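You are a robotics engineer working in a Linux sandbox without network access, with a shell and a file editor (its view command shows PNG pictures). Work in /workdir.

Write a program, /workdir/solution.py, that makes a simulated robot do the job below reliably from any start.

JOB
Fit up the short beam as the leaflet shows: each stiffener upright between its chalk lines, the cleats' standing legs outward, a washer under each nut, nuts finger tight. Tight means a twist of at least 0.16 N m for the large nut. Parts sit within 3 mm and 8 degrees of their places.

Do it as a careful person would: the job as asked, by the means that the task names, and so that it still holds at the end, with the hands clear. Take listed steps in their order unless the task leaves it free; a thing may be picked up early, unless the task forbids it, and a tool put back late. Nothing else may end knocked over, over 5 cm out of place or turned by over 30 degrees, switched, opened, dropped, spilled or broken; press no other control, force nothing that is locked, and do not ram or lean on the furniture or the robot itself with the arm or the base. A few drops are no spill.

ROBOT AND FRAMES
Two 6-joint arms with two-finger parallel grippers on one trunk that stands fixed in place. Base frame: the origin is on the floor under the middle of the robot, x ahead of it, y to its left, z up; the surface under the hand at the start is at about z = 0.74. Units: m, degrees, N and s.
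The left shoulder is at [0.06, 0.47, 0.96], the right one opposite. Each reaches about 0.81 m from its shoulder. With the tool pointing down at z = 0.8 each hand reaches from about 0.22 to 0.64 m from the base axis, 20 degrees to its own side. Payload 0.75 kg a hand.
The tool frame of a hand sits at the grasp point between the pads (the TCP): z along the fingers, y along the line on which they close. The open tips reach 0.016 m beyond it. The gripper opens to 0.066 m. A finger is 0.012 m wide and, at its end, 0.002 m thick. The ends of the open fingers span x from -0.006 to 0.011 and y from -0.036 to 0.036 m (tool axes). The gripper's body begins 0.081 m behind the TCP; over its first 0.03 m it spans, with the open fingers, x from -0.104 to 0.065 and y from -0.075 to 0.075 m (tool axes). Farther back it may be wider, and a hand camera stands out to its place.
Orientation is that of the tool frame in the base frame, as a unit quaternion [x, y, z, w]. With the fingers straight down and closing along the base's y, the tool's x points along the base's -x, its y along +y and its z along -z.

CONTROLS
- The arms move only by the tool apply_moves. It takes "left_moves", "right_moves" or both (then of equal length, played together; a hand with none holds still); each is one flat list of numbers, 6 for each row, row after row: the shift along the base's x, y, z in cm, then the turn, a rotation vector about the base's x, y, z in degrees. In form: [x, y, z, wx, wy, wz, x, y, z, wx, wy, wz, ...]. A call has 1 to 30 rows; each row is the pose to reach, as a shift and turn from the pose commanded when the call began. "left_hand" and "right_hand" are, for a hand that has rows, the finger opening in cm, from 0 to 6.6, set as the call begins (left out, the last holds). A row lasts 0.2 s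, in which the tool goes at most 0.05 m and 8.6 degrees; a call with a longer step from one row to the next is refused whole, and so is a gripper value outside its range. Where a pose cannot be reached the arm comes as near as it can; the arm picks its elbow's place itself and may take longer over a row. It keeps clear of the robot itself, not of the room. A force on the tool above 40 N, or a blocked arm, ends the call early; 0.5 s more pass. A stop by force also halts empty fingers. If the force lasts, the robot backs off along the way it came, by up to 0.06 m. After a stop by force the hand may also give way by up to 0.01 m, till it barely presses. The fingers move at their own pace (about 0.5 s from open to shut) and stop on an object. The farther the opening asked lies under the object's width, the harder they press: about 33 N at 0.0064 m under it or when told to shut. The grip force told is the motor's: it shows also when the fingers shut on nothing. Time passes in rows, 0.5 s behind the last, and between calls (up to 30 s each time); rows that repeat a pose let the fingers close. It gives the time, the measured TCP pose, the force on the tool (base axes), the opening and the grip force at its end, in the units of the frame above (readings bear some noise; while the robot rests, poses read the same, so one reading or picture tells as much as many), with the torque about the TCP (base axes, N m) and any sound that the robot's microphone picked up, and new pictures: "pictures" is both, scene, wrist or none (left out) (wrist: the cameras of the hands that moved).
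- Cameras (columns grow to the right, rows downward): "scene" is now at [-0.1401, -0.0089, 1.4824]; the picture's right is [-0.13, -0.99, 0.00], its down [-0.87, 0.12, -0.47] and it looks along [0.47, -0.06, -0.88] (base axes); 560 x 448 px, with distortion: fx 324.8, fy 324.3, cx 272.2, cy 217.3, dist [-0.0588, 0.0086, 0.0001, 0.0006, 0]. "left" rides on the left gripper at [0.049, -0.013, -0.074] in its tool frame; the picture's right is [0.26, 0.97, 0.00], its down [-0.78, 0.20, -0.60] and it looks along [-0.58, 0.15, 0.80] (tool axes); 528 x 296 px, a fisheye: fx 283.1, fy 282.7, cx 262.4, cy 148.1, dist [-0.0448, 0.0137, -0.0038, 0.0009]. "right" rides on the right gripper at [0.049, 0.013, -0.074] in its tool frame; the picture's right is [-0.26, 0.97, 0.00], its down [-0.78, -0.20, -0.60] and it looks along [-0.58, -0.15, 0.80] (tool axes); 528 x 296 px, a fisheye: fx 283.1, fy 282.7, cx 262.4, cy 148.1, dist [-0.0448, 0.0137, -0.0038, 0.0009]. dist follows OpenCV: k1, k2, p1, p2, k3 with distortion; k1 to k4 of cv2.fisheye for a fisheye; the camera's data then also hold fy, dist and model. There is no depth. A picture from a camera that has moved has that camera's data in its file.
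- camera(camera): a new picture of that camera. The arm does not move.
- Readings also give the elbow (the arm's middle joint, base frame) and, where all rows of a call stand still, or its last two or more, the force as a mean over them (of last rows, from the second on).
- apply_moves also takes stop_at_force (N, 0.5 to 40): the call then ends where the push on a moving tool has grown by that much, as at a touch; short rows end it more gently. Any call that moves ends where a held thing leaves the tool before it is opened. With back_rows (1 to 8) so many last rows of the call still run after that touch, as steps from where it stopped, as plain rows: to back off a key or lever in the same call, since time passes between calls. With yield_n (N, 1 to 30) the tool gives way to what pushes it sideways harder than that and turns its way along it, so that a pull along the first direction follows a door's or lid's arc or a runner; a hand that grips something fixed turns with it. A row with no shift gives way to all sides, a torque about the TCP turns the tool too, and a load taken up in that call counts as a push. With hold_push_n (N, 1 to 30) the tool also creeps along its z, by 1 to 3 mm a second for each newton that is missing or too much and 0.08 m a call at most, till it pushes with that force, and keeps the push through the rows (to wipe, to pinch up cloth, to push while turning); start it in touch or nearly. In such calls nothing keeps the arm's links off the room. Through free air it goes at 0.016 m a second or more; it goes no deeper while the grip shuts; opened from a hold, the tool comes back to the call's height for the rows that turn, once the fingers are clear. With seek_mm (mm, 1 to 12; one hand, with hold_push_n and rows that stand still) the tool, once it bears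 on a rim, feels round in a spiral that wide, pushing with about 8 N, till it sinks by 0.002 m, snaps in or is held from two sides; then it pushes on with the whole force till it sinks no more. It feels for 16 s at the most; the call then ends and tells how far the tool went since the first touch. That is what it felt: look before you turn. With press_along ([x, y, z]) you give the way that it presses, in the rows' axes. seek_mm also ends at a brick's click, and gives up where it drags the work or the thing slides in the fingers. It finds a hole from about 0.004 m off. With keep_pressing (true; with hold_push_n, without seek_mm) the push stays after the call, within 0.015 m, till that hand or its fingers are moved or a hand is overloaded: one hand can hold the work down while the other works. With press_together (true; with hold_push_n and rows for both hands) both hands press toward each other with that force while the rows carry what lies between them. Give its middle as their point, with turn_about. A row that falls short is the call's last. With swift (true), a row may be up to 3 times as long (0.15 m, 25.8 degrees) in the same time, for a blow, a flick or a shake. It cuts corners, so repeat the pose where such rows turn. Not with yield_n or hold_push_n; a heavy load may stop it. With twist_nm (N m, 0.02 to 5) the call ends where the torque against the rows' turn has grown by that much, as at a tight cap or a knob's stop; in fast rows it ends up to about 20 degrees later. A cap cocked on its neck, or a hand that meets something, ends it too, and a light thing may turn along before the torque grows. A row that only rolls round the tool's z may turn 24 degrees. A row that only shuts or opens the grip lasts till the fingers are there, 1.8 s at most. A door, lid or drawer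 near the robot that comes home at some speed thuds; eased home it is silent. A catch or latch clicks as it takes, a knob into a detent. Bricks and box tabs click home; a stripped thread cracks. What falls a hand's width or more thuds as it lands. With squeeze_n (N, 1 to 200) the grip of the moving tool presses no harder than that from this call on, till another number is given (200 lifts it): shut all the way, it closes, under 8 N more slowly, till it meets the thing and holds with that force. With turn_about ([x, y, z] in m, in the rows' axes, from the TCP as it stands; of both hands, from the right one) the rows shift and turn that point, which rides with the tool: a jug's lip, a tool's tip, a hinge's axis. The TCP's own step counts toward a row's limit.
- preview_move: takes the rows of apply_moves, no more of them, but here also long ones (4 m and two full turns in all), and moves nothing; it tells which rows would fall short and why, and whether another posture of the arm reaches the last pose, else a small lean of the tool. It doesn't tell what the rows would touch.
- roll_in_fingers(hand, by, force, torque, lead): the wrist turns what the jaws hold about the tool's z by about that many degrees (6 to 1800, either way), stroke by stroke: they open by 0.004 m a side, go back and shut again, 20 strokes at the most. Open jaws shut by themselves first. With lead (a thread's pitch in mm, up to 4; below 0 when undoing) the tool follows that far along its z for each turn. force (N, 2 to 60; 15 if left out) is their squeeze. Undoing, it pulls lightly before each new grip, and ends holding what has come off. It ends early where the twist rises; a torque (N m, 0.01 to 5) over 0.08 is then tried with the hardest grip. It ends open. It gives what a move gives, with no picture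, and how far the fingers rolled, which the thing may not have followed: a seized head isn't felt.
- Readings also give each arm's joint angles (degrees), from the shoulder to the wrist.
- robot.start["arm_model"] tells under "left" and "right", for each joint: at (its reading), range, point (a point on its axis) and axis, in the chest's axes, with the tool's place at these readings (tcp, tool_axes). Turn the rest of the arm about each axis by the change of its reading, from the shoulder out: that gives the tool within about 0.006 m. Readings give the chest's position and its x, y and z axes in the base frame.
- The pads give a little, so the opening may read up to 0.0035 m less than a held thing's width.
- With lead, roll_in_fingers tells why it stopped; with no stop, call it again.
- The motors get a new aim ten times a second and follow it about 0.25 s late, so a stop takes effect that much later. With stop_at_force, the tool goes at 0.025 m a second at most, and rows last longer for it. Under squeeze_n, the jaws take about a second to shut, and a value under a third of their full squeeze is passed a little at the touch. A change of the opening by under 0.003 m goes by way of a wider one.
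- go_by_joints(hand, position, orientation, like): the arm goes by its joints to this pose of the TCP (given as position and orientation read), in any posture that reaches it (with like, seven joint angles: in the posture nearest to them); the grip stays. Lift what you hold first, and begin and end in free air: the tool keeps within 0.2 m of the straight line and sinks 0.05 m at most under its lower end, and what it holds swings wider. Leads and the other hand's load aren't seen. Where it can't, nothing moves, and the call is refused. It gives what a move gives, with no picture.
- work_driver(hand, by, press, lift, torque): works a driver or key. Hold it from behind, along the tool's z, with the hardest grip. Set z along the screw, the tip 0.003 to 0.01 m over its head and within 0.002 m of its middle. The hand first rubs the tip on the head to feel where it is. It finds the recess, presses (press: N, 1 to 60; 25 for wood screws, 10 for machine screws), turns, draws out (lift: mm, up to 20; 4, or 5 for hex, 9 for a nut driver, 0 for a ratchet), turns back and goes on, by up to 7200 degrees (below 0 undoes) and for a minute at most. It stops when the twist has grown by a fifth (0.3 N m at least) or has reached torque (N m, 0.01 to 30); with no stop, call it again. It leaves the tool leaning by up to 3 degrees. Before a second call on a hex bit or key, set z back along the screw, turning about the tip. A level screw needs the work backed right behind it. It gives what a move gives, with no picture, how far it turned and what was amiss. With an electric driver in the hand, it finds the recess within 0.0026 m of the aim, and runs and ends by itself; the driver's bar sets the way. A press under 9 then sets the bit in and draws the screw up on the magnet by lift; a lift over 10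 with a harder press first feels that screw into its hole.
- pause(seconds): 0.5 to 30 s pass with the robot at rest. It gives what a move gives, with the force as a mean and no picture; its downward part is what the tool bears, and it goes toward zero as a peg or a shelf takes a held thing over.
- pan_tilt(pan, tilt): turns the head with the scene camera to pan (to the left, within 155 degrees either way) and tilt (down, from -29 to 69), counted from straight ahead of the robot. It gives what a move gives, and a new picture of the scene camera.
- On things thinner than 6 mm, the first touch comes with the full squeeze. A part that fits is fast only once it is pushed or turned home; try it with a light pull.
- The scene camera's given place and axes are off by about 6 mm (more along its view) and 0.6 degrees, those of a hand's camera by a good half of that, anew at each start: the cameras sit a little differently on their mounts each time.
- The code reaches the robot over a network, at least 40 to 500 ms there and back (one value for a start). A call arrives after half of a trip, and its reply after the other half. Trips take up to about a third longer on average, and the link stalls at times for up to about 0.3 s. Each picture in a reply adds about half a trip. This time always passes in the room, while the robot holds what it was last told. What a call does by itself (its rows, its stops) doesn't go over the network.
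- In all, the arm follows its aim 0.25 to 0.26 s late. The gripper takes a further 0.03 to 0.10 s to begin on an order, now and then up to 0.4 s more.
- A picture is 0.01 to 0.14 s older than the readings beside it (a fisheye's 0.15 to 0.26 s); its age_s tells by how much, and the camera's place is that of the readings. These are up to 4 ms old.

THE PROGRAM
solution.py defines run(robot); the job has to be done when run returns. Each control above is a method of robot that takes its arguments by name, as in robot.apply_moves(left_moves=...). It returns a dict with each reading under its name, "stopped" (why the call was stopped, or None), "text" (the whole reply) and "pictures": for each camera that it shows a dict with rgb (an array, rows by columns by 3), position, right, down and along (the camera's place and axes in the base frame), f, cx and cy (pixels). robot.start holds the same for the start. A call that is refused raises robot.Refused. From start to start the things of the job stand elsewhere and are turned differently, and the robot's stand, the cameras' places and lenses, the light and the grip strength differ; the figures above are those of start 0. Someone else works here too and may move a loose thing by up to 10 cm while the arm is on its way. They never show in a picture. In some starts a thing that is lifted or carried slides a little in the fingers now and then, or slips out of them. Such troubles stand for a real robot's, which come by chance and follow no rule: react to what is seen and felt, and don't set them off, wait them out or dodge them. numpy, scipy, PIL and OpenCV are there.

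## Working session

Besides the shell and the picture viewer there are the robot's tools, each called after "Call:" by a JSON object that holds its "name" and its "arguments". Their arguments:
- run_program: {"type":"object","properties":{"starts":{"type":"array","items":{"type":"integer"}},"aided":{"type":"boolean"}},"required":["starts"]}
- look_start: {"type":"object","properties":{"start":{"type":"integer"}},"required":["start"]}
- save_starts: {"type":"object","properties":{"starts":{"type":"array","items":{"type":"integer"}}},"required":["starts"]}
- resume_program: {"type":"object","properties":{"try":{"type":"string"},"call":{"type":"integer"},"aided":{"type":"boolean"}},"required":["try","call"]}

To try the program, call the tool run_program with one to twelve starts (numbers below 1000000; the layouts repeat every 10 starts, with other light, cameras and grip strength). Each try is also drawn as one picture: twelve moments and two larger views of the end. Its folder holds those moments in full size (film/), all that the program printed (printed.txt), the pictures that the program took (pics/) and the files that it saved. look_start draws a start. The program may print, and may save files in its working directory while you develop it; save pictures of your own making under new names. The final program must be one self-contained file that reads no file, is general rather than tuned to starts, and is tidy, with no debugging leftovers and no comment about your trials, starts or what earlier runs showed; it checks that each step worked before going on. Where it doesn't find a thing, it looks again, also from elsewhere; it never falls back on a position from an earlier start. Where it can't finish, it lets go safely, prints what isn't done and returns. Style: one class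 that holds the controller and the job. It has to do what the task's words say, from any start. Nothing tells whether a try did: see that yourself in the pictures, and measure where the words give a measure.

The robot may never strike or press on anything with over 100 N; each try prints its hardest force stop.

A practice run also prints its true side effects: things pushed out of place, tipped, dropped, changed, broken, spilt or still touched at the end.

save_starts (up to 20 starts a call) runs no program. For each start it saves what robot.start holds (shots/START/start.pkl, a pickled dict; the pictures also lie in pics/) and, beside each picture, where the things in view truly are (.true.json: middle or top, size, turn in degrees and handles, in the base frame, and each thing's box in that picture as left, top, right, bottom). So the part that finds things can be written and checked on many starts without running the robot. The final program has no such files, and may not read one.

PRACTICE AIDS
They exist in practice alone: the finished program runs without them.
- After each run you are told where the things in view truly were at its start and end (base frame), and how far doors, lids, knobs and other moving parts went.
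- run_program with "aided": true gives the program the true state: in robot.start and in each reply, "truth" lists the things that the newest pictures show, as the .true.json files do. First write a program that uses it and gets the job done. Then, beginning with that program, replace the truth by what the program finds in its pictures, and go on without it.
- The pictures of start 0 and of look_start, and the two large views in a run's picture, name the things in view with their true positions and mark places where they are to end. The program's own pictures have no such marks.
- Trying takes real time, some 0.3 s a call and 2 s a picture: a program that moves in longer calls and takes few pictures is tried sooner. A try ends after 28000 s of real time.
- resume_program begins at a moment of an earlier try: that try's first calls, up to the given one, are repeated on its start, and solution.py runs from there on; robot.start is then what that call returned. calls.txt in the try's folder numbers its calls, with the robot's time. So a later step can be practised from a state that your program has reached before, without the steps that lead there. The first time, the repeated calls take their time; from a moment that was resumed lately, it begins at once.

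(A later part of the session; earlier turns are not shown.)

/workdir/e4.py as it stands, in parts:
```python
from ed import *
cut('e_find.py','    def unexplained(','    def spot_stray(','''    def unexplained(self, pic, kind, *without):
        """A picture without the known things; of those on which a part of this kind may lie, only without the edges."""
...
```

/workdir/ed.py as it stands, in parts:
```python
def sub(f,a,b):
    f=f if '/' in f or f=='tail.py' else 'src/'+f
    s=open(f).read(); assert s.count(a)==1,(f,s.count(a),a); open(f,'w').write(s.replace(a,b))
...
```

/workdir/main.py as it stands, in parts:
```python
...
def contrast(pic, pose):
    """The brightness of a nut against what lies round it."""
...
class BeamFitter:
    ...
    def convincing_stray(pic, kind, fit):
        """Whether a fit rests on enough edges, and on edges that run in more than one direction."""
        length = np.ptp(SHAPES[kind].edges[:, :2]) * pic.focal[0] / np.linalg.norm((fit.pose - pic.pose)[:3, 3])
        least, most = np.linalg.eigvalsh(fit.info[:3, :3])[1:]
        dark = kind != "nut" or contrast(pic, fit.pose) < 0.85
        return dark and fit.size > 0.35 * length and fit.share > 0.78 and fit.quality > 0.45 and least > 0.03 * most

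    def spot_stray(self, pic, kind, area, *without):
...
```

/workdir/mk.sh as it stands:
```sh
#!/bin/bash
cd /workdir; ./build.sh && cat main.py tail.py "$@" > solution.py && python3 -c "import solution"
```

```bash
cd /workdir; cat tail.py x2.py st.py t22.py t23.py sl.sh ed.py; nproc; free -g
```

```text
# ======== development tail
import pickle, time, traceback, os, sys
np.set_printoptions(precision=1,suppress=True,linewidth=250)
NAMES={'stiffener plate':'stiffener','end cleat':'cleat','thick washer':'washer','large nut':'nut'}
class Rec:
    def __init__(s,robot):
        s._r=robot; s.start=robot.start; s.Refused=robot.Refused; s._f=open('log.pkl','wb'); s.n=0; s.truth=[]; s._put('start',{},robot.start)
    def _put(s,name,kw,r):
        r=dict(r); s.truth=r.get('truth') or s.truth; s.time=r.get('time_s',getattr(s,'time',0))
        r['pictures']={k:{**{a:b for a,b in p.items() if a!='rgb'},'png':cv2.imencode('.png',p['rgb'][:,:,::-1])[1].tobytes()} for k,p in r.get('pictures',{}).items()}
        pickle.dump((name,kw,r),s._f); s._f.flush()
    def __getattr__(s,name):
        def f(**kw):
            r=getattr(s._r,name)(**kw); s.n+=1; s._put(name,kw,r)
            snd=[l for l in r['text'].split('\n') if 'sound' in l or 'heard' in l]
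            if r.get('stopped') or snd: LOG(f"   !{s.n}",(r.get('stopped') or '')[:110],*snd)
            return r
        return f
_lf=[]
def LOG(*a):
    if not _lf: _lf.append(open('dev.txt','w'))
    print(*a,file=_lf[0],flush=True)
def show(pic,items,name=None,s=1.5):
    im=cv2.resize(np.clip(pic.rgb[:,:,::-1]*(0.75+0.25*pic.free[...,None]),0,255).astype(np.uint8),None,fx=s,fy=s,interpolation=cv2.INTER_CUBIC).copy()
    for k,(thing,pose,*b) in enumerate(items):
        e=seen_edges(pic,thing,pose,b[0] if b else ())
        if len(e):
            for p in pixels_of(pic,carry(pose,e[:,:3])): cv2.circle(im,tuple(np.rint(((p+0.5)*s-0.5)*16).astype(int).tolist()),12,[(0,255,0),(255,0,255),(0,255,255),(255,255,0)][k%4],-1,cv2.LINE_AA,4)
    if name: cv2.imwrite(name,im)
    return im
class Dev(BeamFitter):
    def __init__(s,robot): super().__init__(Rec(robot)); os.makedirs('ov',exist_ok=True); s.lastfit=None
    def tag(s): return f"{s.robot.n}/{s.robot.time:.0f}s"
    def rel(s,pose): p=inverse(s.beam)@pose; return f"{p[:3,3]*1000} y{yaw_of(p)/DEG:.0f}"+f" L{lean_of(p)/DEG:.0f}"*bool(lean_of(p)>0.1)
    def true(s,kind,pose):
        t=[t for t in s.robot.truth if NAMES.get(t['name'])==kind.split()[-1]]
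        if not t: return ''
        t=min(t,key=lambda t:np.linalg.norm(t['centre'][:2]-pose[:2,3])); return f"true {t['centre'][:2]} z{t['foot_top_z'][0]} y{t['yaw']:.0f} t{t['tilt']}"
    def state(s):
        with open('states.pkl','ab') as f: pickle.dump((s.robot.n,{k:v for k,v in vars(s).items() if k not in('robot','reply','lastfit','faults','bf','prepare')}),f)
    def keep(s,pic,what,items,**more):
        show(pic,items,f"ov/{s.robot.n:04d}_{what}.jpg")
        with open('looks.pkl','ab') as f: pickle.dump(dict(n=s.robot.n,what=what,pose=pic.pose,free=np.packbits(pic.free),beam=s.beam,things=s.things,**more),f)
    def convincing(s,pic,kind,fit): s.lastfit=fit; return super().convincing(pic,kind,fit)
    def convincing_stray(s,pic,kind,fit):
        r=super().convincing_stray(pic,kind,fit)
        if r or not s.lastfit: s.lastfit=fit
        return r
    def fs(s,f): return f"s{f.share:.2f} q{f.quality:.2f} n{f.size:.0f}" if f else 'nofit'
    def sight_beam(s,hand,pic): s.bf=super().sight_beam(hand,pic); return s.bf
    def learn_arm(s,h): r=super().learn_arm(h); LOG(s.tag(),'arm',h,r,s.beam[:3,3]*1000,s.arms[h].offsets/DEG,s.arms[h].mount[:3,3]*1000); return r
    def survey(s): super().survey(); LOG(s.tag(),'survey',' '.join(f"{t.kind[:2]}{np.rint(t.pose[:2,3]*1000).astype(int)}" for t in s.things if t.seat is None))
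    def notice(s,pic,kind):
        n=len(s.things); super().notice(pic,kind); s.keep(pic,'notice_'+kind,[(SHAPES[t.kind],t.pose) for t in s.all_of(kind)])
        if pic.fisheye: LOG(s.tag(),'notice',kind,[(t.kind,s.rel(t.pose)) for t in s.things[n:]])
    def advance(s,kind): s.state(); return super().advance(kind)
    def next_leg(s,kind):
        t=time.process_time(); r=super().next_leg(kind)
        if r: p,i,l=r; LOG(s.tag(),'PLAN',kind,s.rel(p.pose),'->',i,l.manner,l.take.grip.hand,f"c{l.cost:.1f} t{to_polar(l.take.grip.hand,l.take.tool)[4]/DEG:.0f} h{heading_of(l.take.tool)/DEG:.0f}>{heading_of(l.put)/DEG:.0f} {time.process_time()-t:.0f}s")
        return r
    def look(s,h):
        a=s.arms[h]; b=a.hold; pic=super().look(h)
        if a.part:
            d=untwist(a.hold@inverse(b)); tool=s.tool(h)
            LOG(s.tag(),' held',(a.hold[:3,3]-b[:3,3])*1000,d[3:]/DEG,'same' if a.hold is b else '','beam',s.fs(s.bf),'at',s.rel(tool@a.hold),f"lean{lean_of(tool@a.hold)/DEG:.1f}",s.true(a.part.kind,tool))
            s.keep(pic,'held',[(SHAPES[a.part.kind],tool@a.hold),(SHAPES['beam'],s.beam,s.solids(fixed=False)+placed(SHAPES[a.part.kind],tool@a.hold))],hold=b,hand=h,kind=a.part.kind,tool=tool)
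        return pic
    def sight_part(s,pic,part,*a):
        b=part.pose; s.lastfit=None; r=super().sight_part(pic,part,*a)
        LOG(s.tag(),' see',r,s.fs(s.lastfit),s.rel(part.pose),'moved',(part.pose-b)[:3,3]*1000,'beam',s.fs(s.bf),s.true(part.kind,part.pose))
        s.keep(pic,'see',[(SHAPES[part.kind],s.lastfit.pose if s.lastfit else part.pose,s.solids(part))],guess=b,kind=part.kind); return r
    def grasp(s,part,grip):
        h=grip.hand
        try: super().grasp(part,grip)
        finally: LOG(s.tag(),' grasp w',s.reply[h+'_grip_width'],s.reply[h+'_finger_force'],'off',s.arms[h].part and untwist(s.arms[h].hold@grip.pose)[[0,2,4]]*(1000,1000,57))
    def move(s,h,goal,*a,**k):
        r=super().move(h,goal,*a,**k)
        if k.get('free')==False: LOG(s.tag(),'  contact move err',gap(goal,s.tool(h))[:3]*1000,'F',s.reply[h+'_force'],s.arms[h].part and s.rel(s.tool(h)@s.arms[h].hold))
        return r
    def is_seated(s,pic,part,seat,*a):
        r=super().is_seated(pic,part,seat,*a); LOG(s.tag(),' seated',r,s.rel(part.pose),f"lean{lean_of(part.pose)/DEG:.1f}",'beam',s.fs(s.bf),s.true(part.kind,part.pose))
        s.keep(pic,'seated',[(SHAPES[part.kind],part.pose,s.solids(part)),(SHAPES['beam'],s.beam,s.solids(fixed=False))],kind=part.kind); return r
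    def upgrade(s):
        for t in s.things: vars(t).setdefault('stray',False)
        for a in s.arms.values(): vars(a).setdefault('grip',None)
    def best_strokes(s,nut):
        t=time.process_time(); w=super().best_strokes(nut); LOG(s.tag(),' strokes',w and f"{w.grip.hand} t{to_polar(w.grip.hand,w.grip.pose)[4]/DEG:.0f} {(np.array([w.low,*w.turns,w.high])+heading_of(w.grip.pose))/DEG} op{w.opening} {time.process_time()-t:.0f}s"); return w
    def sight_nut(s,pic,nut,*a):
        b=nut.pose; r=super().sight_nut(pic,nut,*a); LOG(s.tag(),f"  nut {r} z{(nut.pose-s.seat_of(nut))[2,3]*1000:.1f} d{(nut.pose-b)[:3,3]*1000} {wrap(yaw_of(nut.pose)-yaw_of(b),60*DEG)/DEG:.0f}",s.true('nut',nut.pose).split(']')[-1],'|',' '.join(getattr(s,'sk',[]))); s.sk=[]
        s.keep(pic,'nut',[(SHAPES['nut'],nut.pose,s.solids(nut))],guess=b); return r
    def stroke(s,nut,way,start,end,step,press=0.0):
        h=way.grip.hand; y=s.true('nut',nut.pose).split()[-2:-1]; r=super().stroke(nut,way,start,end,step,press); y2=s.true('nut',nut.pose).split()[-2:-1]
        d=f"{(float(y[0][1:])-float(y2[0][1:])+20)%360-20:.0f}" if y and y2 else ''
        s.sk=getattr(s,'sk',[])+[f"{(start-end)/DEG:.0f}>{d}:{s.twist_felt(h)*100:.0f}"+'!'*r[0]+f"w{s.reply[h+'_grip_width']*1000:.0f}"]; return r
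    def tighten(s,*a): s.sk=getattr(s,'sk',[])+['T']; return super().tighten(*a)
def print(*a,**k):
    import builtins
    builtins.print(*a,**k)
    if 'file' not in k: LOG('PRINT',*a,*([traceback.format_exc()] if sys.exc_info()[0] not in (None,RuntimeError) else []))
def run(robot):
    s=Dev(robot)
    try: s.do_job()
    except Exception: LOG(traceback.format_exc()); raise
    finally: LOG(s.tag(),'END',{k:s.undone(k) for k in STEPS})

class Dropped(Exception): pass
class Inj(Dev):
    dropkinds=(); carrying=False
    def travel(s,hand,goal,**k):
        s.carrying=bool(s.arms[hand].part)
        try: return super().travel(hand,goal,**k)
        finally: s.carrying=False
    def follow(s,hand,poses,*a,**k):
        arm=s.arms[hand]
        if s.carrying and arm.part and arm.part.kind in s.dropkinds and k.get('free',True) and len(poses)>3:
            s.carrying=False; n=int(s.rng.integers(2,len(poses)+1)); kind=arm.part.kind
            super().follow(hand,poses[:n]); soft=KINDS[kind].mass and s.rng.random()<0.5
            LOG(s.tag(),'DROP',kind,n,len(poses),'soft' if soft else 'open',s.rel(s.tool(hand)@arm.hold))
            rest=poses[n:n+3] or poses[-1:]
            if soft:
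                super().follow(hand,rest+rest[-1:]*6,free=False,squeeze_n=1.0); s.send(hand,[arm.aim],squeeze_n=200)
            if s.gripping(hand):
                super().follow(hand,rest,opening=KINDS[kind].width+0.012,free=False); s.send(hand,[arm.aim]*3,0.0)
            s.inject(kind)
        return super().follow(hand,poses,*a,**k)
    def inject(s,kind): raise Dropped()
def startno():
    import re
    return int(re.search(r'start(\d+)',os.getcwd()).group(1))
def run(robot):
    s=Inj(robot); k=startno(); s.rng=np.random.default_rng(k); v=k%100//4
    s.dropkinds=[('stiffener','cleat'),('cleat',),('washer','nut')][v]
    s.prepare()
    for kind in STEPS[:4 if v==2 else 2]:
        for _ in range(14):
            if not s.undone(kind) or not s.loose(kind): break
            s.searched=True
            try: s.recover(); s.advance(kind)
            except Dropped:
                s.recover(); point=s.dropped; s.state()
                for d in (0.17,0.13):
                    pic=s.peer_at(point,d)
                    if pic: s.keep(pic,'drop',[],kind=kind,point=point)
                for h in SIDE: s.park(h)
                s.keep(s.scene_picture(),'dropscene',[],kind=kind,point=point)
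                LOG('LANDED',kind,[(np.rint(carry(inverse(s.beam),t['centre'])*1000),t['yaw'],t['tilt'],t['foot_top_z']) for t in sorted([t for t in s.robot.truth if NAMES.get(t['name'])==kind],key=lambda t:np.linalg.norm(t['centre'][:2]-point[:2]))[:2]])
                p=s.add(kind,level((0,0,-1))); p.seat=s.open_seats(kind)[0]; p.tight=True; s.dropped=None
            except s.faults as f: LOG('fault',f)
import pickle,sys
from main import *
np.set_printoptions(precision=1,suppress=True,linewidth=220)
def state(run,n):
    f=open(f'runs/{run}/states.pkl','rb'); last=None
    while True:
        try: k,s=pickle.load(f)
        except EOFError: break
        if k<=n: last=s
    b=BeamFitter.__new__(BeamFitter); vars(b).update(last)
    for t in b.things: vars(t).setdefault('stray',False)
    return b
from st import *
s=state('020_start48',112)
for t in s.things: print(t.kind,(inverse(s.beam)@t.pose)[:3,3]*1000,lean_of(t.pose)/DEG,t.seat)
p=s.loose('cleat')[0]; seat=s.beam@KINDS['cleat'].seats[1]
solids=s.solids(p)
for g in grips_for('cleat',True):
    tool=p.pose@g.pose; st=s.strain(g.hand,tool,0.048,0.6)
    if st<1.5 : print(g.hand,g.tilt,f"{st:.2f}",f"{s.room(g.hand,g.opening,tool,solids)*1000:.1f} {s.room(g.hand,g.opening,tool,placed(SHAPES['cleat'],p.pose))*1000:.1f}",s.motor_angles(g.hand,tool)/DEG,bool(s.way_to_seat('cleat',seat,g,solids)))
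print(s.plan(p,seat))
# stray search on the drop pictures
from lk import *
from st import state
import sys,time
N={'stiffener':'stiffener plate','cleat':'end cleat','washer':'thick washer','nut':'large nut'}
kinds=sys.argv[1].split(','); what=sys.argv[2].split(','); ims=[]
for k in sys.argv[3:]:
    run='023_start'+k
    for d in looks('runs/'+run,0,what):
        if d.kind not in kinds: continue
        s=state(run,d.n); s.beam=d.beam; s.things=[t for t in d.things if t.pose[2,3]>0]
        for t in s.things: t.stray=False
        t0=time.process_time(); area=hull(np.r_[s.bench.corners,s.bench.corners-(0.05*d.pic.fisheye,0,0)])
        view=s.unexplained(d.pic,d.kind); fits=rummage(view,d.kind,s.ground(),area,s.solids())
        T=[t for t in d.reply['truth'] if t['name']==N[d.kind]]; mid=(SHAPES[d.kind].points.max(0)+SHAPES[d.kind].points.min(0))/2
        off=s.beam[:3,3]-np.r_[{0:(0.445,-0.05),3:(0.445,-0.05),5:(0.445,-0.05),1:(0.495,0),2:(0.495,0),4:(0.545,0),6:(0.595,-0.1),7:(0.595,-0.05),8:(0.595,0),9:(0.495,0.05)}[int(k)%10],0.752]
        def desc(f):
            ev=np.linalg.eigvalsh(f.info[:3,:3])
            c=carry(f.pose,mid)-off; t=min(T,key=lambda t:np.linalg.norm(t['centre']-c),default=dict(centre=np.zeros(3),tilt=0))
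            ln=np.ptp(SHAPES[d.kind].edges[:,:2])*view.focal[0]/np.linalg.norm((f.pose-view.pose)[:3,3])
            e=np.linalg.norm(t['centre']-c)*1000
            return e,f"{'+' if s.convincing_stray(view,d.kind,f) else '-'}e{e:.0f} L{lean_of(f.pose)/DEG:.0f}/{t['tilt']} s{f.share:.2f} q{f.quality:.2f} n{f.size/ln:.2f} b{ev[1]/ev[2]:.2f}"+(f" c{contrast(view,f.pose):.2f}" if d.kind=='nut' else '')
        lim=7 if d.pic.fisheye else 12
        D=[desc(f) for f in fits]
        print(k,d.n,d.kind[:2],d.cam[0],f"{time.process_time()-t0:.0f}s",'TRUE',next((f"#{i} {x}" for i,(e,x) in enumerate(D) if e<lim),''),'| FALSE',next((f"#{i} {x}" for i,(e,x) in enumerate(D) if e>=lim*2.5 and x[0]=='+'),''),flush=True)
        show(view,[(SHAPES[d.kind],f.pose,s.solids()) for f in fits[:1]],f'v/dr_{k}_{d.n}.jpg',1.2)
#!/bin/bash
# short log: sl.sh run [grep pattern]
sed 's/beam s[0-9.]* q[0-9.]* n[0-9]*//; s/contact move err/cm/; s/  */ /g' runs/$1*/dev.txt | cut -c1-190 | grep -E "${2:-.}"
def sub(f,a,b):
    f=f if '/' in f or f=='tail.py' else 'src/'+f
    s=open(f).read(); assert s.count(a)==1,(f,s.count(a),a); open(f,'w').write(s.replace(a,b))
def cut(f,a,b,new):
    s=open('src/'+f).read(); i=s.index(a); j=s.index(b,i) if b else len(s); open('src/'+f,'w').write(s[:i]+new+s[j:])
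2
               total        used        free      shared  buff/cache   available
Mem:               3           0           3           0           0           3
Swap:              0           0           0
```

```bash
cd /workdir; python3 - <<'E'
from ed import *
sub('e_find.py','''        dark = kind != "nut" or contrast(pic, fit.pose) < 0.85
        return dark and fit.size > 0.35 * length and fit.share > 0.78 and fit.quality > 0.45 and least > 0.03 * most
''','''        if kind == "nut" and contrast(pic, fit.pose) > 0.85 or fit.size < length * (0.7 if kind == "washer" else 0.35):
            return False
        return fit.share > 0.78 and fit.quality > 0.45 and least > most * (0.03 if pic.fisheye else 0.18)
''')
E
./mk.sh; cp main.py main_t23.py
(OMP_NUM_THREADS=1 nohup python3 t23.py stiffener,cleat drop 200 201 202 203 204 205 206 207 > t23_heavy.txt 2>&1 &)
```

```text
(no output)
```

Call:
{"name": "run_program", "arguments": {"starts": [45,46,47,48,50,51,55,56,57,58,59,54], "aided": true}}

```text
start 45: the program ran to its end; ended at 603 s after 165 calls; force stops 0; side effects: none; picture: runs/024_start45/film.png
truly, at the start (base frame, m): stiffener plate middle [0.3, 0.295, 0.762], turned -90.0 degrees; end cleat middle [0.568, 0.253, 0.765], turned -166.0 degrees; stiffener plate middle [0.3, -0.395, 0.762], turned -90.0 degrees; end cleat middle [0.415, -0.321, 0.765], turned 19.0 degrees; thick washer middle [0.27, 0.136, 0.758], turned -90.0 degrees; thick washer middle [0.27, 0.082, 0.758], turned -90.0 degrees; thick washer middle [0.27, 0.028, 0.758], turned -90.0 degrees; thick washer middle [0.27, -0.026, 0.758], turned -90.0 degrees; large nut middle [0.324, -0.02, 0.746], turned 15.0 degrees; large nut middle [0.345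, -0.222, 0.746], turned 42.0 degrees; large nut middle [0.219, -0.161, 0.746], turned 24.0 degrees; large nut middle [0.224, -0.222, 0.746], turned 33.0 degrees; beam leaflet middle [0.663, -0.114, 0.873], turned -92.0 degrees
truly, at the end (base frame, m): stiffener plate middle [0.444, -0.003, 0.814], turned 0.0 degrees; end cleat middle [0.444, 0.114, 0.82], turned 90.0 degrees; stiffener plate middle [0.445, -0.093, 0.814], turned 0.0 degrees; end cleat middle [0.446, -0.212, 0.82], turned -90.0 degrees; thick washer middle [0.27, 0.136, 0.758], turned -90.0 degrees; thick washer middle [0.27, 0.082, 0.758], turned -90.0 degrees; thick washer middle [0.27, 0.028, 0.758], turned -90.0 degrees; thick washer middle [0.27, -0.026, 0.758], turned -90.0 degrees; large nut middle [0.324, -0.02, 0.746], turned 15.0 degrees; large nut middle [0.345, -0.222, 0.746], turned 42.0 degrees; large nut middle [0.219, -0.161, 0.746], turned 24.0 degrees; large nut middle [0.224, -0.222, 0.746], turned 33.0 degrees
Not done: 4 x washer, 4 x nut

start 46: the program ran to its end; ended at 871 s after 58 calls; force stops 0; side effects: none; picture: runs/024_start46/film.png
truly, at the start (base frame, m): stiffener plate middle [0.45, 0.245, 0.762], turned -90.0 degrees; end cleat middle [0.667, 0.215, 0.765], turned -101.0 degrees; stiffener plate middle [0.45, -0.445, 0.762], turned -90.0 degrees; end cleat middle [0.601, -0.422, 0.765], turned -73.0 degrees; thick washer middle [0.42, 0.086, 0.758], turned -90.0 degrees; thick washer middle [0.42, 0.032, 0.758], turned -90.0 degrees; thick washer middle [0.42, -0.022, 0.758], turned -90.0 degrees; thick washer middle [0.42, -0.076, 0.758], turned -90.0 degrees; large nut middle [0.381, -0.146, 0.746], turned -72.0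 degrees; large nut middle [0.37, -0.203, 0.746], turned 27.0 degrees; large nut middle [0.436, -0.243, 0.746], turned 1.0 degrees; large nut middle [0.504, -0.333, 0.746], turned 15.0 degrees
truly, at the end (base frame, m): stiffener plate middle [0.373, 0.0, 0.759], turned -91.0 degrees; end cleat middle [0.667, 0.215, 0.765], turned -101.0 degrees; stiffener plate middle [0.45, -0.445, 0.762], turned -90.0 degrees; end cleat middle [0.601, -0.422, 0.765], turned -73.0 degrees; thick washer middle [0.42, 0.086, 0.758], turned -90.0 degrees; thick washer middle [0.42, 0.032, 0.758], turned -90.0 degrees; thick washer middle [0.42, -0.022, 0.758], turned -90.0 degrees; thick washer middle [0.42, -0.076, 0.758], turned -90.0 degrees; large nut middle [0.381, -0.146, 0.746], turned -72.0 degrees; large nut middle [0.37, -0.203, 0.746], turned 27.0 degrees; large nut middle [0.436, -0.243, 0.746], turned 1.0 degrees; large nut middle [0.504, -0.333, 0.746], turned 15.0 degrees
Trouble: the left arm's move ended early: stopped in row 24 (left hand): the held thing left the tool; the commanded pose is now the measured one
Not done: 2 x stiffener, 2 x cleat, 4 x washer, 4 x nut

start 47: the program ran to its end; ended at 2597 s after 926 calls; force stops 0; side effects: none; picture: runs/024_start47/film.png
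truly, at the start (base frame, m): stiffener plate middle [0.45, 0.295, 0.762], turned -90.0 degrees; end cleat middle [0.706, 0.299, 0.765], turned 25.0 degrees; stiffener plate middle [0.45, -0.395, 0.762], turned -90.0 degrees; end cleat middle [0.699, -0.393, 0.765], turned 112.0 degrees; thick washer middle [0.42, 0.136, 0.758], turned -90.0 degrees; thick washer middle [0.42, 0.082, 0.758], turned -90.0 degrees; thick washer middle [0.42, 0.028, 0.758], turned -90.0 degrees; thick washer middle [0.42, -0.026, 0.758], turned -90.0 degrees; large nut middle [0.474, -0.004, 0.746], turned 156.0 degrees; large nut middle [0.377, -0.107, 0.746], turned 18.0 degrees; large nut middle [0.503, -0.078, 0.747], turned 44.0 degrees; large nut middle [0.539, -0.298, 0.746], turned 44.0 degrees
truly, at the end (base frame, m): stiffener plate middle [0.364, 0.052, 0.759], turned -90.0 degrees; end cleat middle [0.594, 0.114, 0.82], turned 90.0 degrees; stiffener plate middle [0.595, -0.005, 0.814], turned 0.0 degrees; end cleat middle [0.594, -0.212, 0.82], turned -90.0 degrees; thick washer middle [0.623, 0.1, 0.803], turned -106.0 degrees; thick washer middle [0.622, -0.2, 0.803], turned -129.0 degrees; large nut middle [0.567, 0.1, 0.812], turned -145.0 degrees; large nut middle [0.567, -0.2, 0.812], turned 136.0 degrees; large nut middle [0.623, 0.1, 0.812], turned 68.0 degrees; large nut middle [0.623, -0.2, 0.812], turned 32.0 degrees
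Trouble: a stiffener has left its place
Trouble: a stiffener has left its place
Trouble: a stiffener has left its place
Not done: 1 x stiffener

start 48: the program ran to its end; ended at 1961 s after 868 calls; force stops 1, the hardest at 40 N; side effects: none; picture: runs/024_start48/film.png
truly, at the start (base frame, m): stiffener plate middle [0.45, 0.345, 0.762], turned -90.0 degrees; end cleat middle [0.62, 0.324, 0.765], turned -178.0 degrees; stiffener plate middle [0.45, -0.345, 0.762], turned -90.0 degrees; end cleat middle [0.602, -0.367, 0.765], turned -100.0 degrees; thick washer middle [0.42, 0.186, 0.758], turned -90.0 degrees; thick washer middle [0.42, 0.132, 0.758], turned -90.0 degrees; thick washer middle [0.42, 0.078, 0.758], turned -90.0 degrees; thick washer middle [0.42, 0.024, 0.758], turned -90.0 degrees; large nut middle [0.461, -0.12, 0.746], turned 8.0 degrees; large nut middle [0.498, -0.01, 0.746], turned 49.0 degrees; large nut middle [0.469, -0.2, 0.746], turned 37.0 degrees; large nut middle [0.499, -0.276, 0.746], turned 164.0 degrees
truly, at the end (base frame, m): stiffener plate middle [0.595, 0.044, 0.814], turned 0.0 degrees; end cleat middle [0.594, 0.162, 0.82], turned 90.0 degrees; stiffener plate middle [0.595, -0.045, 0.814], turned -180.0 degrees; end cleat middle [0.594, -0.163, 0.82], turned -90.0 degrees; thick washer middle [0.622, 0.15, 0.803], turned -97.0 degrees; thick washer middle [0.566, 0.149, 0.803], turned 161.0 degrees; large nut middle [0.567, 0.15, 0.812], turned 61.0 degrees; large nut middle [0.623, 0.15, 0.812], turned 34.0 degrees; large nut middle [0.567, -0.15, 0.812], turned 125.0 degrees; large nut middle [0.623, -0.15, 0.812], turned 137.0 degrees
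Trouble: the left arm's move ended early: stopped in row 8 (left hand): the held thing left the tool; the commanded pose is now the measured one
Trouble: the fingers missed a nut
The beam is fitted up.

start 50: the program ran to its end; ended at 592 s after 120 calls; force stops 0; side effects: none; picture: runs/024_start50/film.png
truly, at the start (base frame, m): stiffener plate middle [0.3, 0.295, 0.762], turned -90.0 degrees; end cleat middle [0.418, 0.22, 0.765], turned -128.0 degrees; stiffener plate middle [0.3, -0.395, 0.762], turned -90.0 degrees; end cleat middle [0.492, -0.298, 0.765], turned 25.0 degrees; thick washer middle [0.27, 0.136, 0.758], turned -90.0 degrees; thick washer middle [0.27, 0.082, 0.758], turned -90.0 degrees; thick washer middle [0.27, 0.028, 0.758], turned -90.0 degrees; thick washer middle [0.27, -0.026, 0.758], turned -90.0 degrees; large nut middle [0.35, -0.04, 0.746], turned -119.0 degrees; large nut middle [0.26, -0.122, 0.746], turned -15.0 degrees; large nut middle [0.374, -0.26, 0.746], turned 1.0 degrees; large nut middle [0.236, -0.258, 0.746], turned 17.0 degrees; beam leaflet middle [0.674, 0.011, 0.873], turned -76.0 degrees
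truly, at the end (base frame, m): stiffener plate middle [0.3, 0.295, 0.762], turned -90.0 degrees; end cleat middle [0.418, 0.22, 0.765], turned -128.0 degrees; stiffener plate middle [0.446, -0.095, 0.814], turned -180.0 degrees; end cleat middle [0.492, -0.298, 0.765], turned 25.0 degrees; thick washer middle [0.27, 0.136, 0.758], turned -90.0 degrees; thick washer middle [0.27, 0.082, 0.758], turned -90.0 degrees; thick washer middle [0.27, 0.028, 0.758], turned -90.0 degrees; thick washer middle [0.27, -0.026, 0.758], turned -90.0 degrees; large nut middle [0.35, -0.04, 0.746], turned -119.0 degrees; large nut middle [0.26, -0.122, 0.746], turned -15.0 degrees; large nut middle [0.374, -0.26, 0.746], turned 1.0 degrees; large nut middle [0.236, -0.258, 0.746], turned 17.0 degrees
Trouble: no way was found to move a stiffener
Trouble: no way was found to move a stiffener
Trouble: no way was found to move a stiffener
Trouble: no way was found to move a stiffener
Trouble: no way was found to move a stiffener
Trouble: no way was found to move a stiffener
Not done: 1 x stiffener, 2 x cleat, 4 x washer, 4 x nut

start 51: the program ran to its end; ended at 267 s after 58 calls; force stops 0; side effects: none; picture: runs/024_start51/film.png
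truly, at the start (base frame, m): stiffener plate middle [0.35, 0.345, 0.762], turned -90.0 degrees; end cleat middle [0.452, 0.301, 0.765], turned 29.0 degrees; stiffener plate middle [0.35, -0.345, 0.762], turned -90.0 degrees; end cleat middle [0.535, -0.289, 0.765], turned 69.0 degrees; thick washer middle [0.32, 0.186, 0.758], turned -90.0 degrees; thick washer middle [0.32, 0.132, 0.758], turned -90.0 degrees; thick washer middle [0.32, 0.078, 0.758], turned -90.0 degrees; thick washer middle [0.32, 0.024, 0.758], turned -90.0 degrees; large nut middle [0.364, -0.045, 0.746], turned 138.0 degrees; large nut middle [0.437, -0.223, 0.746], turned 18.0 degrees; large nut middle [0.379, -0.2, 0.746], turned 13.0 degrees; large nut middle [0.433, -0.307, 0.746], turned 30.0 degrees
truly, at the end (base frame, m): stiffener plate middle [0.494, 0.046, 0.814], turned 0.0 degrees; end cleat middle [0.452, 0.301, 0.765], turned 29.0 degrees; stiffener plate middle [0.313, -0.348, 0.744], turned -93.0 degrees; end cleat middle [0.535, -0.289, 0.765], turned 69.0 degrees; thick washer middle [0.32, 0.186, 0.758], turned -90.0 degrees; thick washer middle [0.32, 0.132, 0.758], turned -90.0 degrees; thick washer middle [0.32, 0.078, 0.758], turned -90.0 degrees; thick washer middle [0.32, 0.024, 0.758], turned -90.0 degrees; large nut middle [0.364, -0.045, 0.746], turned 138.0 degrees; large nut middle [0.437, -0.223, 0.746], turned 18.0 degrees; large nut middle [0.379, -0.2, 0.746], turned 13.0 degrees; large nut middle [0.433, -0.307, 0.746], turned 30.0 degrees
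Trouble: the right arm's move ended early: stopped in row 9 (right hand): the held thing left the tool; the commanded pose is now the measured one
Trouble: no hand can stand a stiffener up
Trouble: no hand can stand a stiffener up
Trouble: no hand can stand a stiffener up
Trouble: no hand can stand a stiffener up
Trouble: no hand can stand a stiffener up
Not done: 1 x stiffener, 2 x cleat, 4 x washer, 4 x nut

start 55: the program ran to its end; ended at 269 s after 66 calls; force stops 0; side effects: none; picture: runs/024_start55/film.png
truly, at the start (base frame, m): stiffener plate middle [0.3, 0.295, 0.762], turned -90.0 degrees; end cleat middle [0.568, 0.253, 0.765], turned -166.0 degrees; stiffener plate middle [0.3, -0.395, 0.762], turned -90.0 degrees; end cleat middle [0.415, -0.321, 0.765], turned 19.0 degrees; thick washer middle [0.27, 0.136, 0.758], turned -90.0 degrees; thick washer middle [0.27, 0.082, 0.758], turned -90.0 degrees; thick washer middle [0.27, 0.028, 0.758], turned -90.0 degrees; thick washer middle [0.27, -0.026, 0.758], turned -90.0 degrees; large nut middle [0.324, -0.02, 0.746], turned 15.0 degrees; large nut middle [0.345, -0.222, 0.746], turned 42.0 degrees; large nut middle [0.219, -0.161, 0.746], turned 24.0 degrees; large nut middle [0.224, -0.222, 0.746], turned 33.0 degrees; beam leaflet middle [0.663, -0.114, 0.873], turned -92.0 degrees
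truly, at the end (base frame, m): stiffener plate middle [0.445, -0.004, 0.814], turned 0.0 degrees; end cleat middle [0.568, 0.253, 0.765], turned -166.0 degrees; stiffener plate middle [0.3, -0.395, 0.762], turned -90.0 degrees; end cleat middle [0.415, -0.321, 0.765], turned 19.0 degrees; thick washer middle [0.27, 0.136, 0.758], turned -90.0 degrees; thick washer middle [0.27, 0.082, 0.758], turned -90.0 degrees; thick washer middle [0.27, 0.028, 0.758], turned -90.0 degrees; thick washer middle [0.27, -0.026, 0.758], turned -90.0 degrees; large nut middle [0.324, -0.02, 0.746], turned 15.0 degrees; large nut middle [0.345, -0.222, 0.746], turned 42.0 degrees; large nut middle [0.219, -0.161, 0.746], turned 24.0 degrees; large nut middle [0.224, -0.222, 0.746], turned 33.0 degrees
Trouble: no way was found to move a stiffener
Trouble: no way was found to move a stiffener
Trouble: no way was found to move a stiffener
Trouble: no way was found to move a stiffener
Trouble: no way was found to move a stiffener
Trouble: no way was found to move a stiffener
Not done: 1 x stiffener, 2 x cleat, 4 x washer, 4 x nut

start 56: the program ran to its end; ended at 1091 s after 86 calls; force stops 0; side effects: none; picture: runs/024_start56/film.png
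truly, at the start (base frame, m): stiffener plate middle [0.45, 0.245, 0.762], turned -90.0 degrees; end cleat middle [0.667, 0.215, 0.765], turned -101.0 degrees; stiffener plate middle [0.45, -0.445, 0.762], turned -90.0 degrees; end cleat middle [0.601, -0.422, 0.765], turned -73.0 degrees; thick washer middle [0.42, 0.086, 0.758], turned -90.0 degrees; thick washer middle [0.42, 0.032, 0.758], turned -90.0 degrees; thick washer middle [0.42, -0.022, 0.758], turned -90.0 degrees; thick washer middle [0.42, -0.076, 0.758], turned -90.0 degrees; large nut middle [0.381, -0.146, 0.746], turned -72.0 degrees; large nut middle [0.37, -0.203, 0.746], turned 27.0 degrees; large nut middle [0.436, -0.243, 0.746], turned 1.0 degrees; large nut middle [0.504, -0.333, 0.746], turned 15.0 degrees
truly, at the end (base frame, m): stiffener plate middle [0.37, -0.001, 0.759], turned -91.0 degrees; end cleat middle [0.667, 0.215, 0.765], turned -101.0 degrees; stiffener plate middle [0.45, -0.445, 0.762], turned -90.0 degrees; end cleat middle [0.601, -0.422, 0.765], turned -73.0 degrees; thick washer middle [0.42, 0.086, 0.758], turned -90.0 degrees; thick washer middle [0.42, 0.032, 0.758], turned -90.0 degrees; thick washer middle [0.42, -0.022, 0.758], turned -90.0 degrees; thick washer middle [0.42, -0.076, 0.758], turned -90.0 degrees; large nut middle [0.381, -0.146, 0.746], turned -72.0 degrees; large nut middle [0.37, -0.203, 0.746], turned 27.0 degrees; large nut middle [0.436, -0.243, 0.746], turned 1.0 degrees; large nut middle [0.504, -0.333, 0.746], turned 15.0 degrees
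Not done: 2 x stiffener, 2 x cleat, 4 x washer, 4 x nut

start 57: the program ran to its end; ended at 2277 s after 967 calls; force stops 1, the hardest at 40 N; side effects: none; picture: runs/024_start57/film.png
truly, at the start (base frame, m): stiffener plate middle [0.45, 0.295, 0.762], turned -90.0 degrees; end cleat middle [0.706, 0.299, 0.765], turned 25.0 degrees; stiffener plate middle [0.45, -0.395, 0.762], turned -90.0 degrees; end cleat middle [0.699, -0.393, 0.765], turned 112.0 degrees; thick washer middle [0.42, 0.136, 0.758], turned -90.0 degrees; thick washer middle [0.42, 0.082, 0.758], turned -90.0 degrees; thick washer middle [0.42, 0.028, 0.758], turned -90.0 degrees; thick washer middle [0.42, -0.026, 0.758], turned -90.0 degrees; large nut middle [0.474, -0.004, 0.746], turned 156.0 degrees; large nut middle [0.377, -0.107, 0.746], turned 18.0 degrees; large nut middle [0.503, -0.078, 0.747], turned 44.0 degrees; large nut middle [0.539, -0.298, 0.746], turned 44.0 degrees
truly, at the end (base frame, m): stiffener plate middle [0.595, -0.005, 0.814], turned -180.0 degrees; end cleat middle [0.595, 0.113, 0.82], turned 88.0 degrees; stiffener plate middle [0.595, -0.093, 0.814], turned -180.0 degrees; end cleat middle [0.595, -0.212, 0.82], turned -90.0 degrees; thick washer middle [0.623, 0.1, 0.803], turned -83.0 degrees; thick washer middle [0.566, 0.101, 0.803], turned -37.0 degrees; large nut middle [0.567, 0.1, 0.812], turned -146.0 degrees; large nut middle [0.567, -0.2, 0.812], turned 136.0 degrees; large nut middle [0.623, 0.1, 0.812], turned 70.0 degrees; large nut middle [0.623, -0.2, 0.812], turned 34.0 degrees
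Trouble: the left arm's move ended early: stopped in row 18 (left hand): the held thing left the tool; the commanded pose is now the measured one
Trouble: the washer has slid too far in the fingers
The beam is fitted up.

start 58: the program ran to its end; ended at 346 s after 97 calls; force stops 0; side effects: none; picture: runs/024_start58/film.png
truly, at the start (base frame, m): stiffener plate middle [0.45, 0.345, 0.762], turned -90.0 degrees; end cleat middle [0.62, 0.324, 0.765], turned -178.0 degrees; stiffener plate middle [0.45, -0.345, 0.762], turned -90.0 degrees; end cleat middle [0.602, -0.367, 0.765], turned -100.0 degrees; thick washer middle [0.42, 0.186, 0.758], turned -90.0 degrees; thick washer middle [0.42, 0.132, 0.758], turned -90.0 degrees; thick washer middle [0.42, 0.078, 0.758], turned -90.0 degrees; thick washer middle [0.42, 0.024, 0.758], turned -90.0 degrees; large nut middle [0.461, -0.12, 0.746], turned 8.0 degrees; large nut middle [0.498, -0.01, 0.746], turned 49.0 degrees; large nut middle [0.469, -0.2, 0.746], turned 37.0 degrees; large nut middle [0.499, -0.276, 0.746], turned 164.0 degrees
truly, at the end (base frame, m): stiffener plate middle [0.594, 0.046, 0.814], turned 1.0 degrees; end cleat middle [0.62, 0.324, 0.765], turned -178.0 degrees; stiffener plate middle [0.572, -0.043, 0.835], turned -178.0 degrees; end cleat middle [0.602, -0.367, 0.765], turned -100.0 degrees; thick washer middle [0.42, 0.186, 0.758], turned -90.0 degrees; thick washer middle [0.42, 0.132, 0.758], turned -90.0 degrees; thick washer middle [0.42, 0.078, 0.758], turned -90.0 degrees; thick washer middle [0.42, 0.024, 0.758], turned -90.0 degrees; large nut middle [0.461, -0.12, 0.746], turned 8.0 degrees; large nut middle [0.498, -0.01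, 0.746], turned 49.0 degrees; large nut middle [0.469, -0.2, 0.746], turned 37.0 degrees; large nut middle [0.499, -0.276, 0.746], turned 164.0 degrees
Trouble: the stiffener is not on its seat
Trouble: no hand can stand a stiffener up
Trouble: no way was found to move a stiffener
Trouble: no way was found to move a stiffener
Not done: 1 x stiffener, 2 x cleat, 4 x washer, 4 x nut

start 59: the program ran to its end; ended at 692 s after 217 calls; force stops 0; side effects: none; picture: runs/024_start59/film.png
truly, at the start (base frame, m): stiffener plate middle [0.35, 0.395, 0.762], turned -90.0 degrees; end cleat middle [0.627, 0.36, 0.765], turned 97.0 degrees; stiffener plate middle [0.35, -0.295, 0.762], turned -90.0 degrees; end cleat middle [0.459, -0.188, 0.765], turned 5.0 degrees; thick washer middle [0.32, 0.236, 0.758], turned -90.0 degrees; thick washer middle [0.32, 0.182, 0.758], turned -90.0 degrees; thick washer middle [0.32, 0.128, 0.758], turned -90.0 degrees; thick washer middle [0.32, 0.074, 0.758], turned -90.0 degrees; large nut middle [0.344, 0.014, 0.746], turned 169.0 degrees; large nut middle [0.381, 0.081, 0.746], turned 11.0 degrees; large nut middle [0.374, -0.167, 0.746], turned 6.0 degrees; large nut middle [0.27, -0.122, 0.746], turned 82.0 degrees; beam leaflet middle [0.74, 0.06, 0.873], turned -77.0 degrees
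truly, at the end (base frame, m): stiffener plate middle [0.495, 0.096, 0.814], turned 0.0 degrees; end cleat middle [0.494, 0.214, 0.82], turned 90.0 degrees; stiffener plate middle [0.495, 0.004, 0.814], turned 180.0 degrees; end cleat middle [0.495, -0.112, 0.82], turned -90.0 degrees; thick washer middle [0.523, 0.201, 0.803], turned -33.0 degrees; thick washer middle [0.321, 0.181, 0.758], turned -98.0 degrees; thick washer middle [0.32, 0.128, 0.758], turned -90.0 degrees; thick washer middle [0.32, 0.074, 0.758], turned -90.0 degrees; large nut middle [0.344, 0.014, 0.746], turned 169.0 degrees; large nut middle [0.381, 0.081, 0.746], turned 11.0 degrees; large nut middle [0.374, -0.167, 0.746], turned 6.0 degrees; large nut middle [0.27, -0.122, 0.746], turned 82.0 degrees
Trouble: the left arm's move ended early: stopped in row 11 (left hand): the held thing left the tool; the commanded pose is now the measured one
Trouble: the fingers missed the washer
Not done: 3 x washer, 4 x nut

start 54: the program ran to its end; ended at 1818 s after 726 calls; force stops 0; side effects: none; picture: runs/024_start54/film.png
truly, at the start (base frame, m): stiffener plate middle [0.4, 0.345, 0.762], turned -90.0 degrees; end cleat middle [0.637, 0.306, 0.765], turned -43.0 degrees; stiffener plate middle [0.4, -0.345, 0.762], turned -90.0 degrees; end cleat middle [0.605, -0.297, 0.765], turned 125.0 degrees; thick washer middle [0.37, 0.186, 0.758], turned -90.0 degrees; thick washer middle [0.37, 0.132, 0.758], turned -90.0 degrees; thick washer middle [0.37, 0.078, 0.758], turned -90.0 degrees; thick washer middle [0.37, 0.024, 0.758], turned -90.0 degrees; large nut middle [0.447, 0.019, 0.746], turned -14.0 degrees; large nut middle [0.359, -0.055, 0.746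], turned 44.0 degrees; large nut middle [0.437, -0.167, 0.746], turned 52.0 degrees; large nut middle [0.47, -0.298, 0.746], turned 29.0 degrees
truly, at the end (base frame, m): stiffener plate middle [0.545, 0.045, 0.814], turned 0.0 degrees; end cleat middle [0.546, 0.162, 0.82], turned 90.0 degrees; stiffener plate middle [0.545, -0.045, 0.814], turned 180.0 degrees; end cleat middle [0.545, -0.163, 0.82], turned -90.0 degrees; thick washer middle [0.573, 0.15, 0.803], turned -179.0 degrees; thick washer middle [0.517, 0.149, 0.803], turned -68.0 degrees; large nut middle [0.573, 0.15, 0.812], turned 51.0 degrees; large nut middle [0.517, 0.15, 0.812], turned 149.0 degrees; large nut middle [0.517, -0.15, 0.812], turned 166.0 degrees; large nut middle [0.573, -0.15, 0.812], turned 109.0 degrees
Trouble: the fingers missed a nut
The beam is fitted up.
```

```bash
cd /workdir; ./sl.sh 024_start45 | tail -32; echo ======; ./sl.sh 024_start50 | head -40
```

```text
136/472s see True s0.67 q0.49 n53 [-176.1 184.6 -11.4] y-0 moved [-5.9 -2.7 -0.1] true [0.27, 0.136] z0.756 y-90 t0
137/476s see True s0.84 q0.67 n45 [-171.9 19. -11.3] y-0 moved [-2.1 -6.2 0.2] true [0.27, -0.026] z0.756 y-90 t0
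137/476s PLAN washer [-171.9 19. -11.3] y-0 -> 0 seat left c0.5 t0 h-80>-0 0s
138/480s see False s0.62 q0.43 n75 [-171.9 19. -11.3] y-0 moved [0. 0. 0.] true [0.27, -0.026] z0.756 y-90 t0
138/480s notice washer []
141/489s survey le[ 661 -113] ra[ 305 -392] wa[ 305 -419] wa[ 305 -473] ho[300 294] nu[324 -17] nu[ 345 -219] ho[ 299 -395] nu[ 222 -220] wa[268 137] wa[274 -22]
142/499s see True s0.82 q0.67 n45 [-171.8 19. -11.2] y-0 moved [-2. -6.2 0.3] true [0.27, -0.026] z0.756 y-90 t0
142/499s PLAN washer [-171.8 19. -11.2] y-0 -> 0 seat left c0.5 t0 h-80>-0 0s
143/503s see False s0.62 q0.43 n75 [-171.8 19. -11.2] y-0 moved [0. 0. 0.] true [0.27, -0.026] z0.756 y-90 t0
143/503s notice washer []
146/512s survey le[ 661 -113] ra[ 305 -392] wa[ 305 -419] wa[ 305 -473] ho[300 294] nu[324 -17] nu[ 345 -219] ho[ 299 -395] nu[ 222 -220] wa[268 137] wa[274 -22]
147/522s see True s0.84 q0.63 n45 [-171.9 19.3 -11.4] y-0 moved [-2.1 -5.8 0.1] true [0.27, -0.026] z0.756 y-90 t0
147/522s PLAN washer [-171.9 19.3 -11.4] y-0 -> 0 seat left c0.5 t0 h-80>-0 1s
148/526s see False s0.57 q0.40 n75 [-171.9 19.3 -11.4] y-0 moved [0. 0. 0.] true [0.27, -0.026] z0.756 y-90 t0
148/526s notice washer []
151/535s survey le[ 661 -113] ra[ 305 -392] wa[ 305 -419] wa[ 305 -473] ho[300 294] nu[324 -17] nu[ 345 -219] ho[ 299 -395] nu[ 222 -220] wa[268 137] wa[274 -22]
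152/544s see True s0.84 q0.64 n45 [-172.2 19.4 -11.2] y-0 moved [-2.3 -5.8 0.3] true [0.27, -0.026] z0.756 y-90 t0
152/544s PLAN washer [-172.2 19.4 -11.2] y-0 -> 0 seat left c0.5 t0 h-80>-0 0s
153/548s see False s0.58 q0.43 n75 [-172.2 19.4 -11.2] y-0 moved [0. 0. 0.] true [0.27, -0.026] z0.756 y-90 t0
153/548s notice washer []
156/558s survey le[ 661 -113] ra[ 305 -392] wa[ 305 -419] wa[ 305 -473] ho[300 294] nu[324 -17] nu[ 345 -219] ho[ 299 -395] nu[ 222 -220] wa[268 137] wa[274 -22]
157/568s see True s0.80 q0.65 n45 [-172. 19.1 -11.3] y-0 moved [-2.2 -6. 0.2] true [0.27, -0.026] z0.756 y-90 t0
157/568s PLAN washer [-172. 19.1 -11.3] y-0 -> 0 seat left c0.5 t0 h-80>-0 0s
158/572s see False s0.69 q0.45 n75 [-172. 19.1 -11.3] y-0 moved [0. 0. 0.] true [0.27, -0.026] z0.756 y-90 t0
158/572s notice washer []
161/581s survey le[ 661 -113] ra[ 305 -392] wa[ 305 -419] wa[ 305 -473] ho[300 294] nu[324 -17] nu[ 345 -219] ho[ 299 -395] nu[ 222 -220] wa[268 137] wa[274 -22]
162/590s see True s0.85 q0.68 n44 [-171.8 19. -11.4] y-0 moved [-1.9 -6.2 0.1] true [0.27, -0.026] z0.756 y-90 t0
162/590s PLAN washer [-171.8 19. -11.4] y-0 -> 0 seat left c0.5 t0 h-80>-0 0s
163/594s see False s0.53 q0.41 n74 [-171.8 19. -11.4] y-0 moved [0. 0. 0.] true [0.27, -0.026] z0.756 y-90 t0
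163/594s notice washer []
PRINT Not done: 4 x washer, 4 x nut
165/603s END {'stiffener': 0, 'cleat': 0, 'washer': 4, 'nut': 4}
======
5/5s survey le[660 22] ra[293 311] wa[291 230] wa[293 284] wa[294 338] wa[295 392] ho[ 285 -384] st[ 285 -384] nu[ 245 -109] nu[ 222 -246] nu[ 360 -247] cl[406 234] cl[ 478 -286]
10/35s arm left True [441.7 -53.9 751.5] [ 0.5 -0.3 -0. -2.8 0.4 0.1] [0.9 0. 3.1]
16/58s arm right True [448.3 -50. 750.5] [ 1. 0.4 -0.6 -3.1 -0.2 -1.1] [-1. 0.5 -8.9]
18/62s survey le[677 12] ra[307 296] wa[306 215] wa[306 269] wa[307 323] wa[308 377] ho[ 307 -398] st[ 307 -398] nu[ 263 -124] nu[ 242 -261] nu[ 380 -261] cl[420 221] cl[ 498 -298] ho[269 85
19/76s see False s0.55 q0.44 n200 [-178.6 137. -7.5] y-90 moved [0. 0. 0.] true [0.3, 0.295] z0.743 y-90 t0
19/76s notice stiffener []
21/88s notice stiffener []
22/93s notice stiffener [('stiffener', '[-168.3 84.1 -12. ] y-90')]
24/106s see False s0.60 q0.52 n94 [-168.3 84.1 -12. ] y-90 moved [0. 0. 0.] true [0.3, 0.295] z0.743 y-90 t0
24/106s notice stiffener [('stiffener', '[-168.6 110.3 -12. ] y-90')]
25/111s see True s0.66 q0.55 n92 [-188.1 93.9 -12.2] y-90 moved [-19.5 -16.5 -0.2] true [0.3, 0.295] z0.743 y-90 t0
25/111s PLAN stiffener [-144.5 -346.8 -9. ] y-90 -> 1 seat right c1.0 t0 h90>0 0s
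27/122s see True s0.92 q0.69 n128 [-145.6 -344.6 -9.1] y-90 moved [-1.1 2.3 -0.1] true [0.3, -0.395] z0.743 y-90 t0
28/124s see True s0.96 q0.73 n150 [-145.2 -343.7 -10. ] y-90 moved [ 0.4 0.9 -0.9] beam nofit true [0.3, -0.395] z0.743 y-90 t0
31/128s grasp w 0.0077 22.1 off [-0.2 0.4 -0. ]
32/134s held [ 0.5 -0.2 -3.2] [0.4 0.9 0.2] at [ -2.4 -45.2 101.9] y18 lean1.2 true [0.443, -0.096] z0.851 y-162 t1
33/136s held [ 0.1 -0. -0. ] [0. 0.1 0.1] at [ 3.2 -47.6 89.3] y18 lean0.2 true [0.449, -0.098] z0.837 y-162 t1
35/139s cm [0.1 0.2 0.2] F [1.6, 1.1, -1.5] [ 0.1 -44.8 69.2] y18
36/140s cm [-1. 1.1 0.1] F [-0.1, -0.7, -2.2] [ -1.1 -44. 47.6] y18
37/142s cm [0.1 1.8 5.4] F [-0.2, 1.0, 13.2] [ 0.2 -43. 45.9] y18
39/146s cm [0.2 0.4 3.6] F [-4.2, -3.4, 2.9] [ 0.3 -44.6 46.1] y0
40/147s cm [0.2 0.4 5.5] F [-3.1, -2.6, 8.4] [ 0.5 -44.5 46. ] y0
43/151s seated True [ 0. -45.3 44.2] y0 lean0.0 true [0.446, -0.095] z0.795 y-180 t0
45/163s see False s0.47 q0.44 n126 [-188.1 93.9 -12.2] y-90 moved [0. 0. 0.] true [0.446, -0.095] z0.795 y-180 t0
45/163s notice stiffener []
PRINT Trouble: no way was found to move a stiffener
47/172s survey le[678 10] ra[309 296] wa[307 215] wa[308 269] wa[309 323] wa[310 377] ho[ 305 -395] nu[ 263 -124] nu[ 242 -261] nu[ 380 -261] cl[422 221] cl[ 498 -299] ho[269 85]
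48/184s notice stiffener []
49/190s notice stiffener [('stiffener', '[-52. -29.8 -12. ] y-35')]
50/195s see False s0.50 q0.35 n29 [-52. -29.8 -12. ] y-35 moved [0. 0. 0.] true [0.446, -0.095] z0.795 y-180 t0
50/195s notice stiffener [('stiffener', '[-158.4 66.1 -12. ] y-90')]
52/209s see False s0.39 q0.33 n100 [-158.4 66.1 -12. ] y-90 moved [0. 0. 0.] true [0.446, -0.095] z0.795 y-180 t0
52/209s notice stiffener [('stiffener', '[-196.9 -18.8 -12. ] y-89')]
54/223s see False s0.41 q0.30 n118 [-196.9 -18.8 -12. ] y-89 moved [0. 0. 0.] true [0.446, -0.095] z0.795 y-180 t0
54/223s notice stiffener [('stiffener', '[-168.5 60.7 -12. ] y-90')]
56/237s see False s0.52 q0.41 n102 [-168.5 60.7 -12. ] y-90 moved [0. 0. 0.] true [0.446, -0.095] z0.795 y-180 t0
56/237s notice stiffener []
57/242s notice stiffener [('stiffener', '[-168.5 135.9 -12. ] y-90')]
58/247s see False s0.64 q0.55 n87 [-168.5 135.9 -12. ] y-90 moved [0. 0. 0.] true [0.3, 0.295] z0.743 y-90 t0
58/247s notice stiffener []
```

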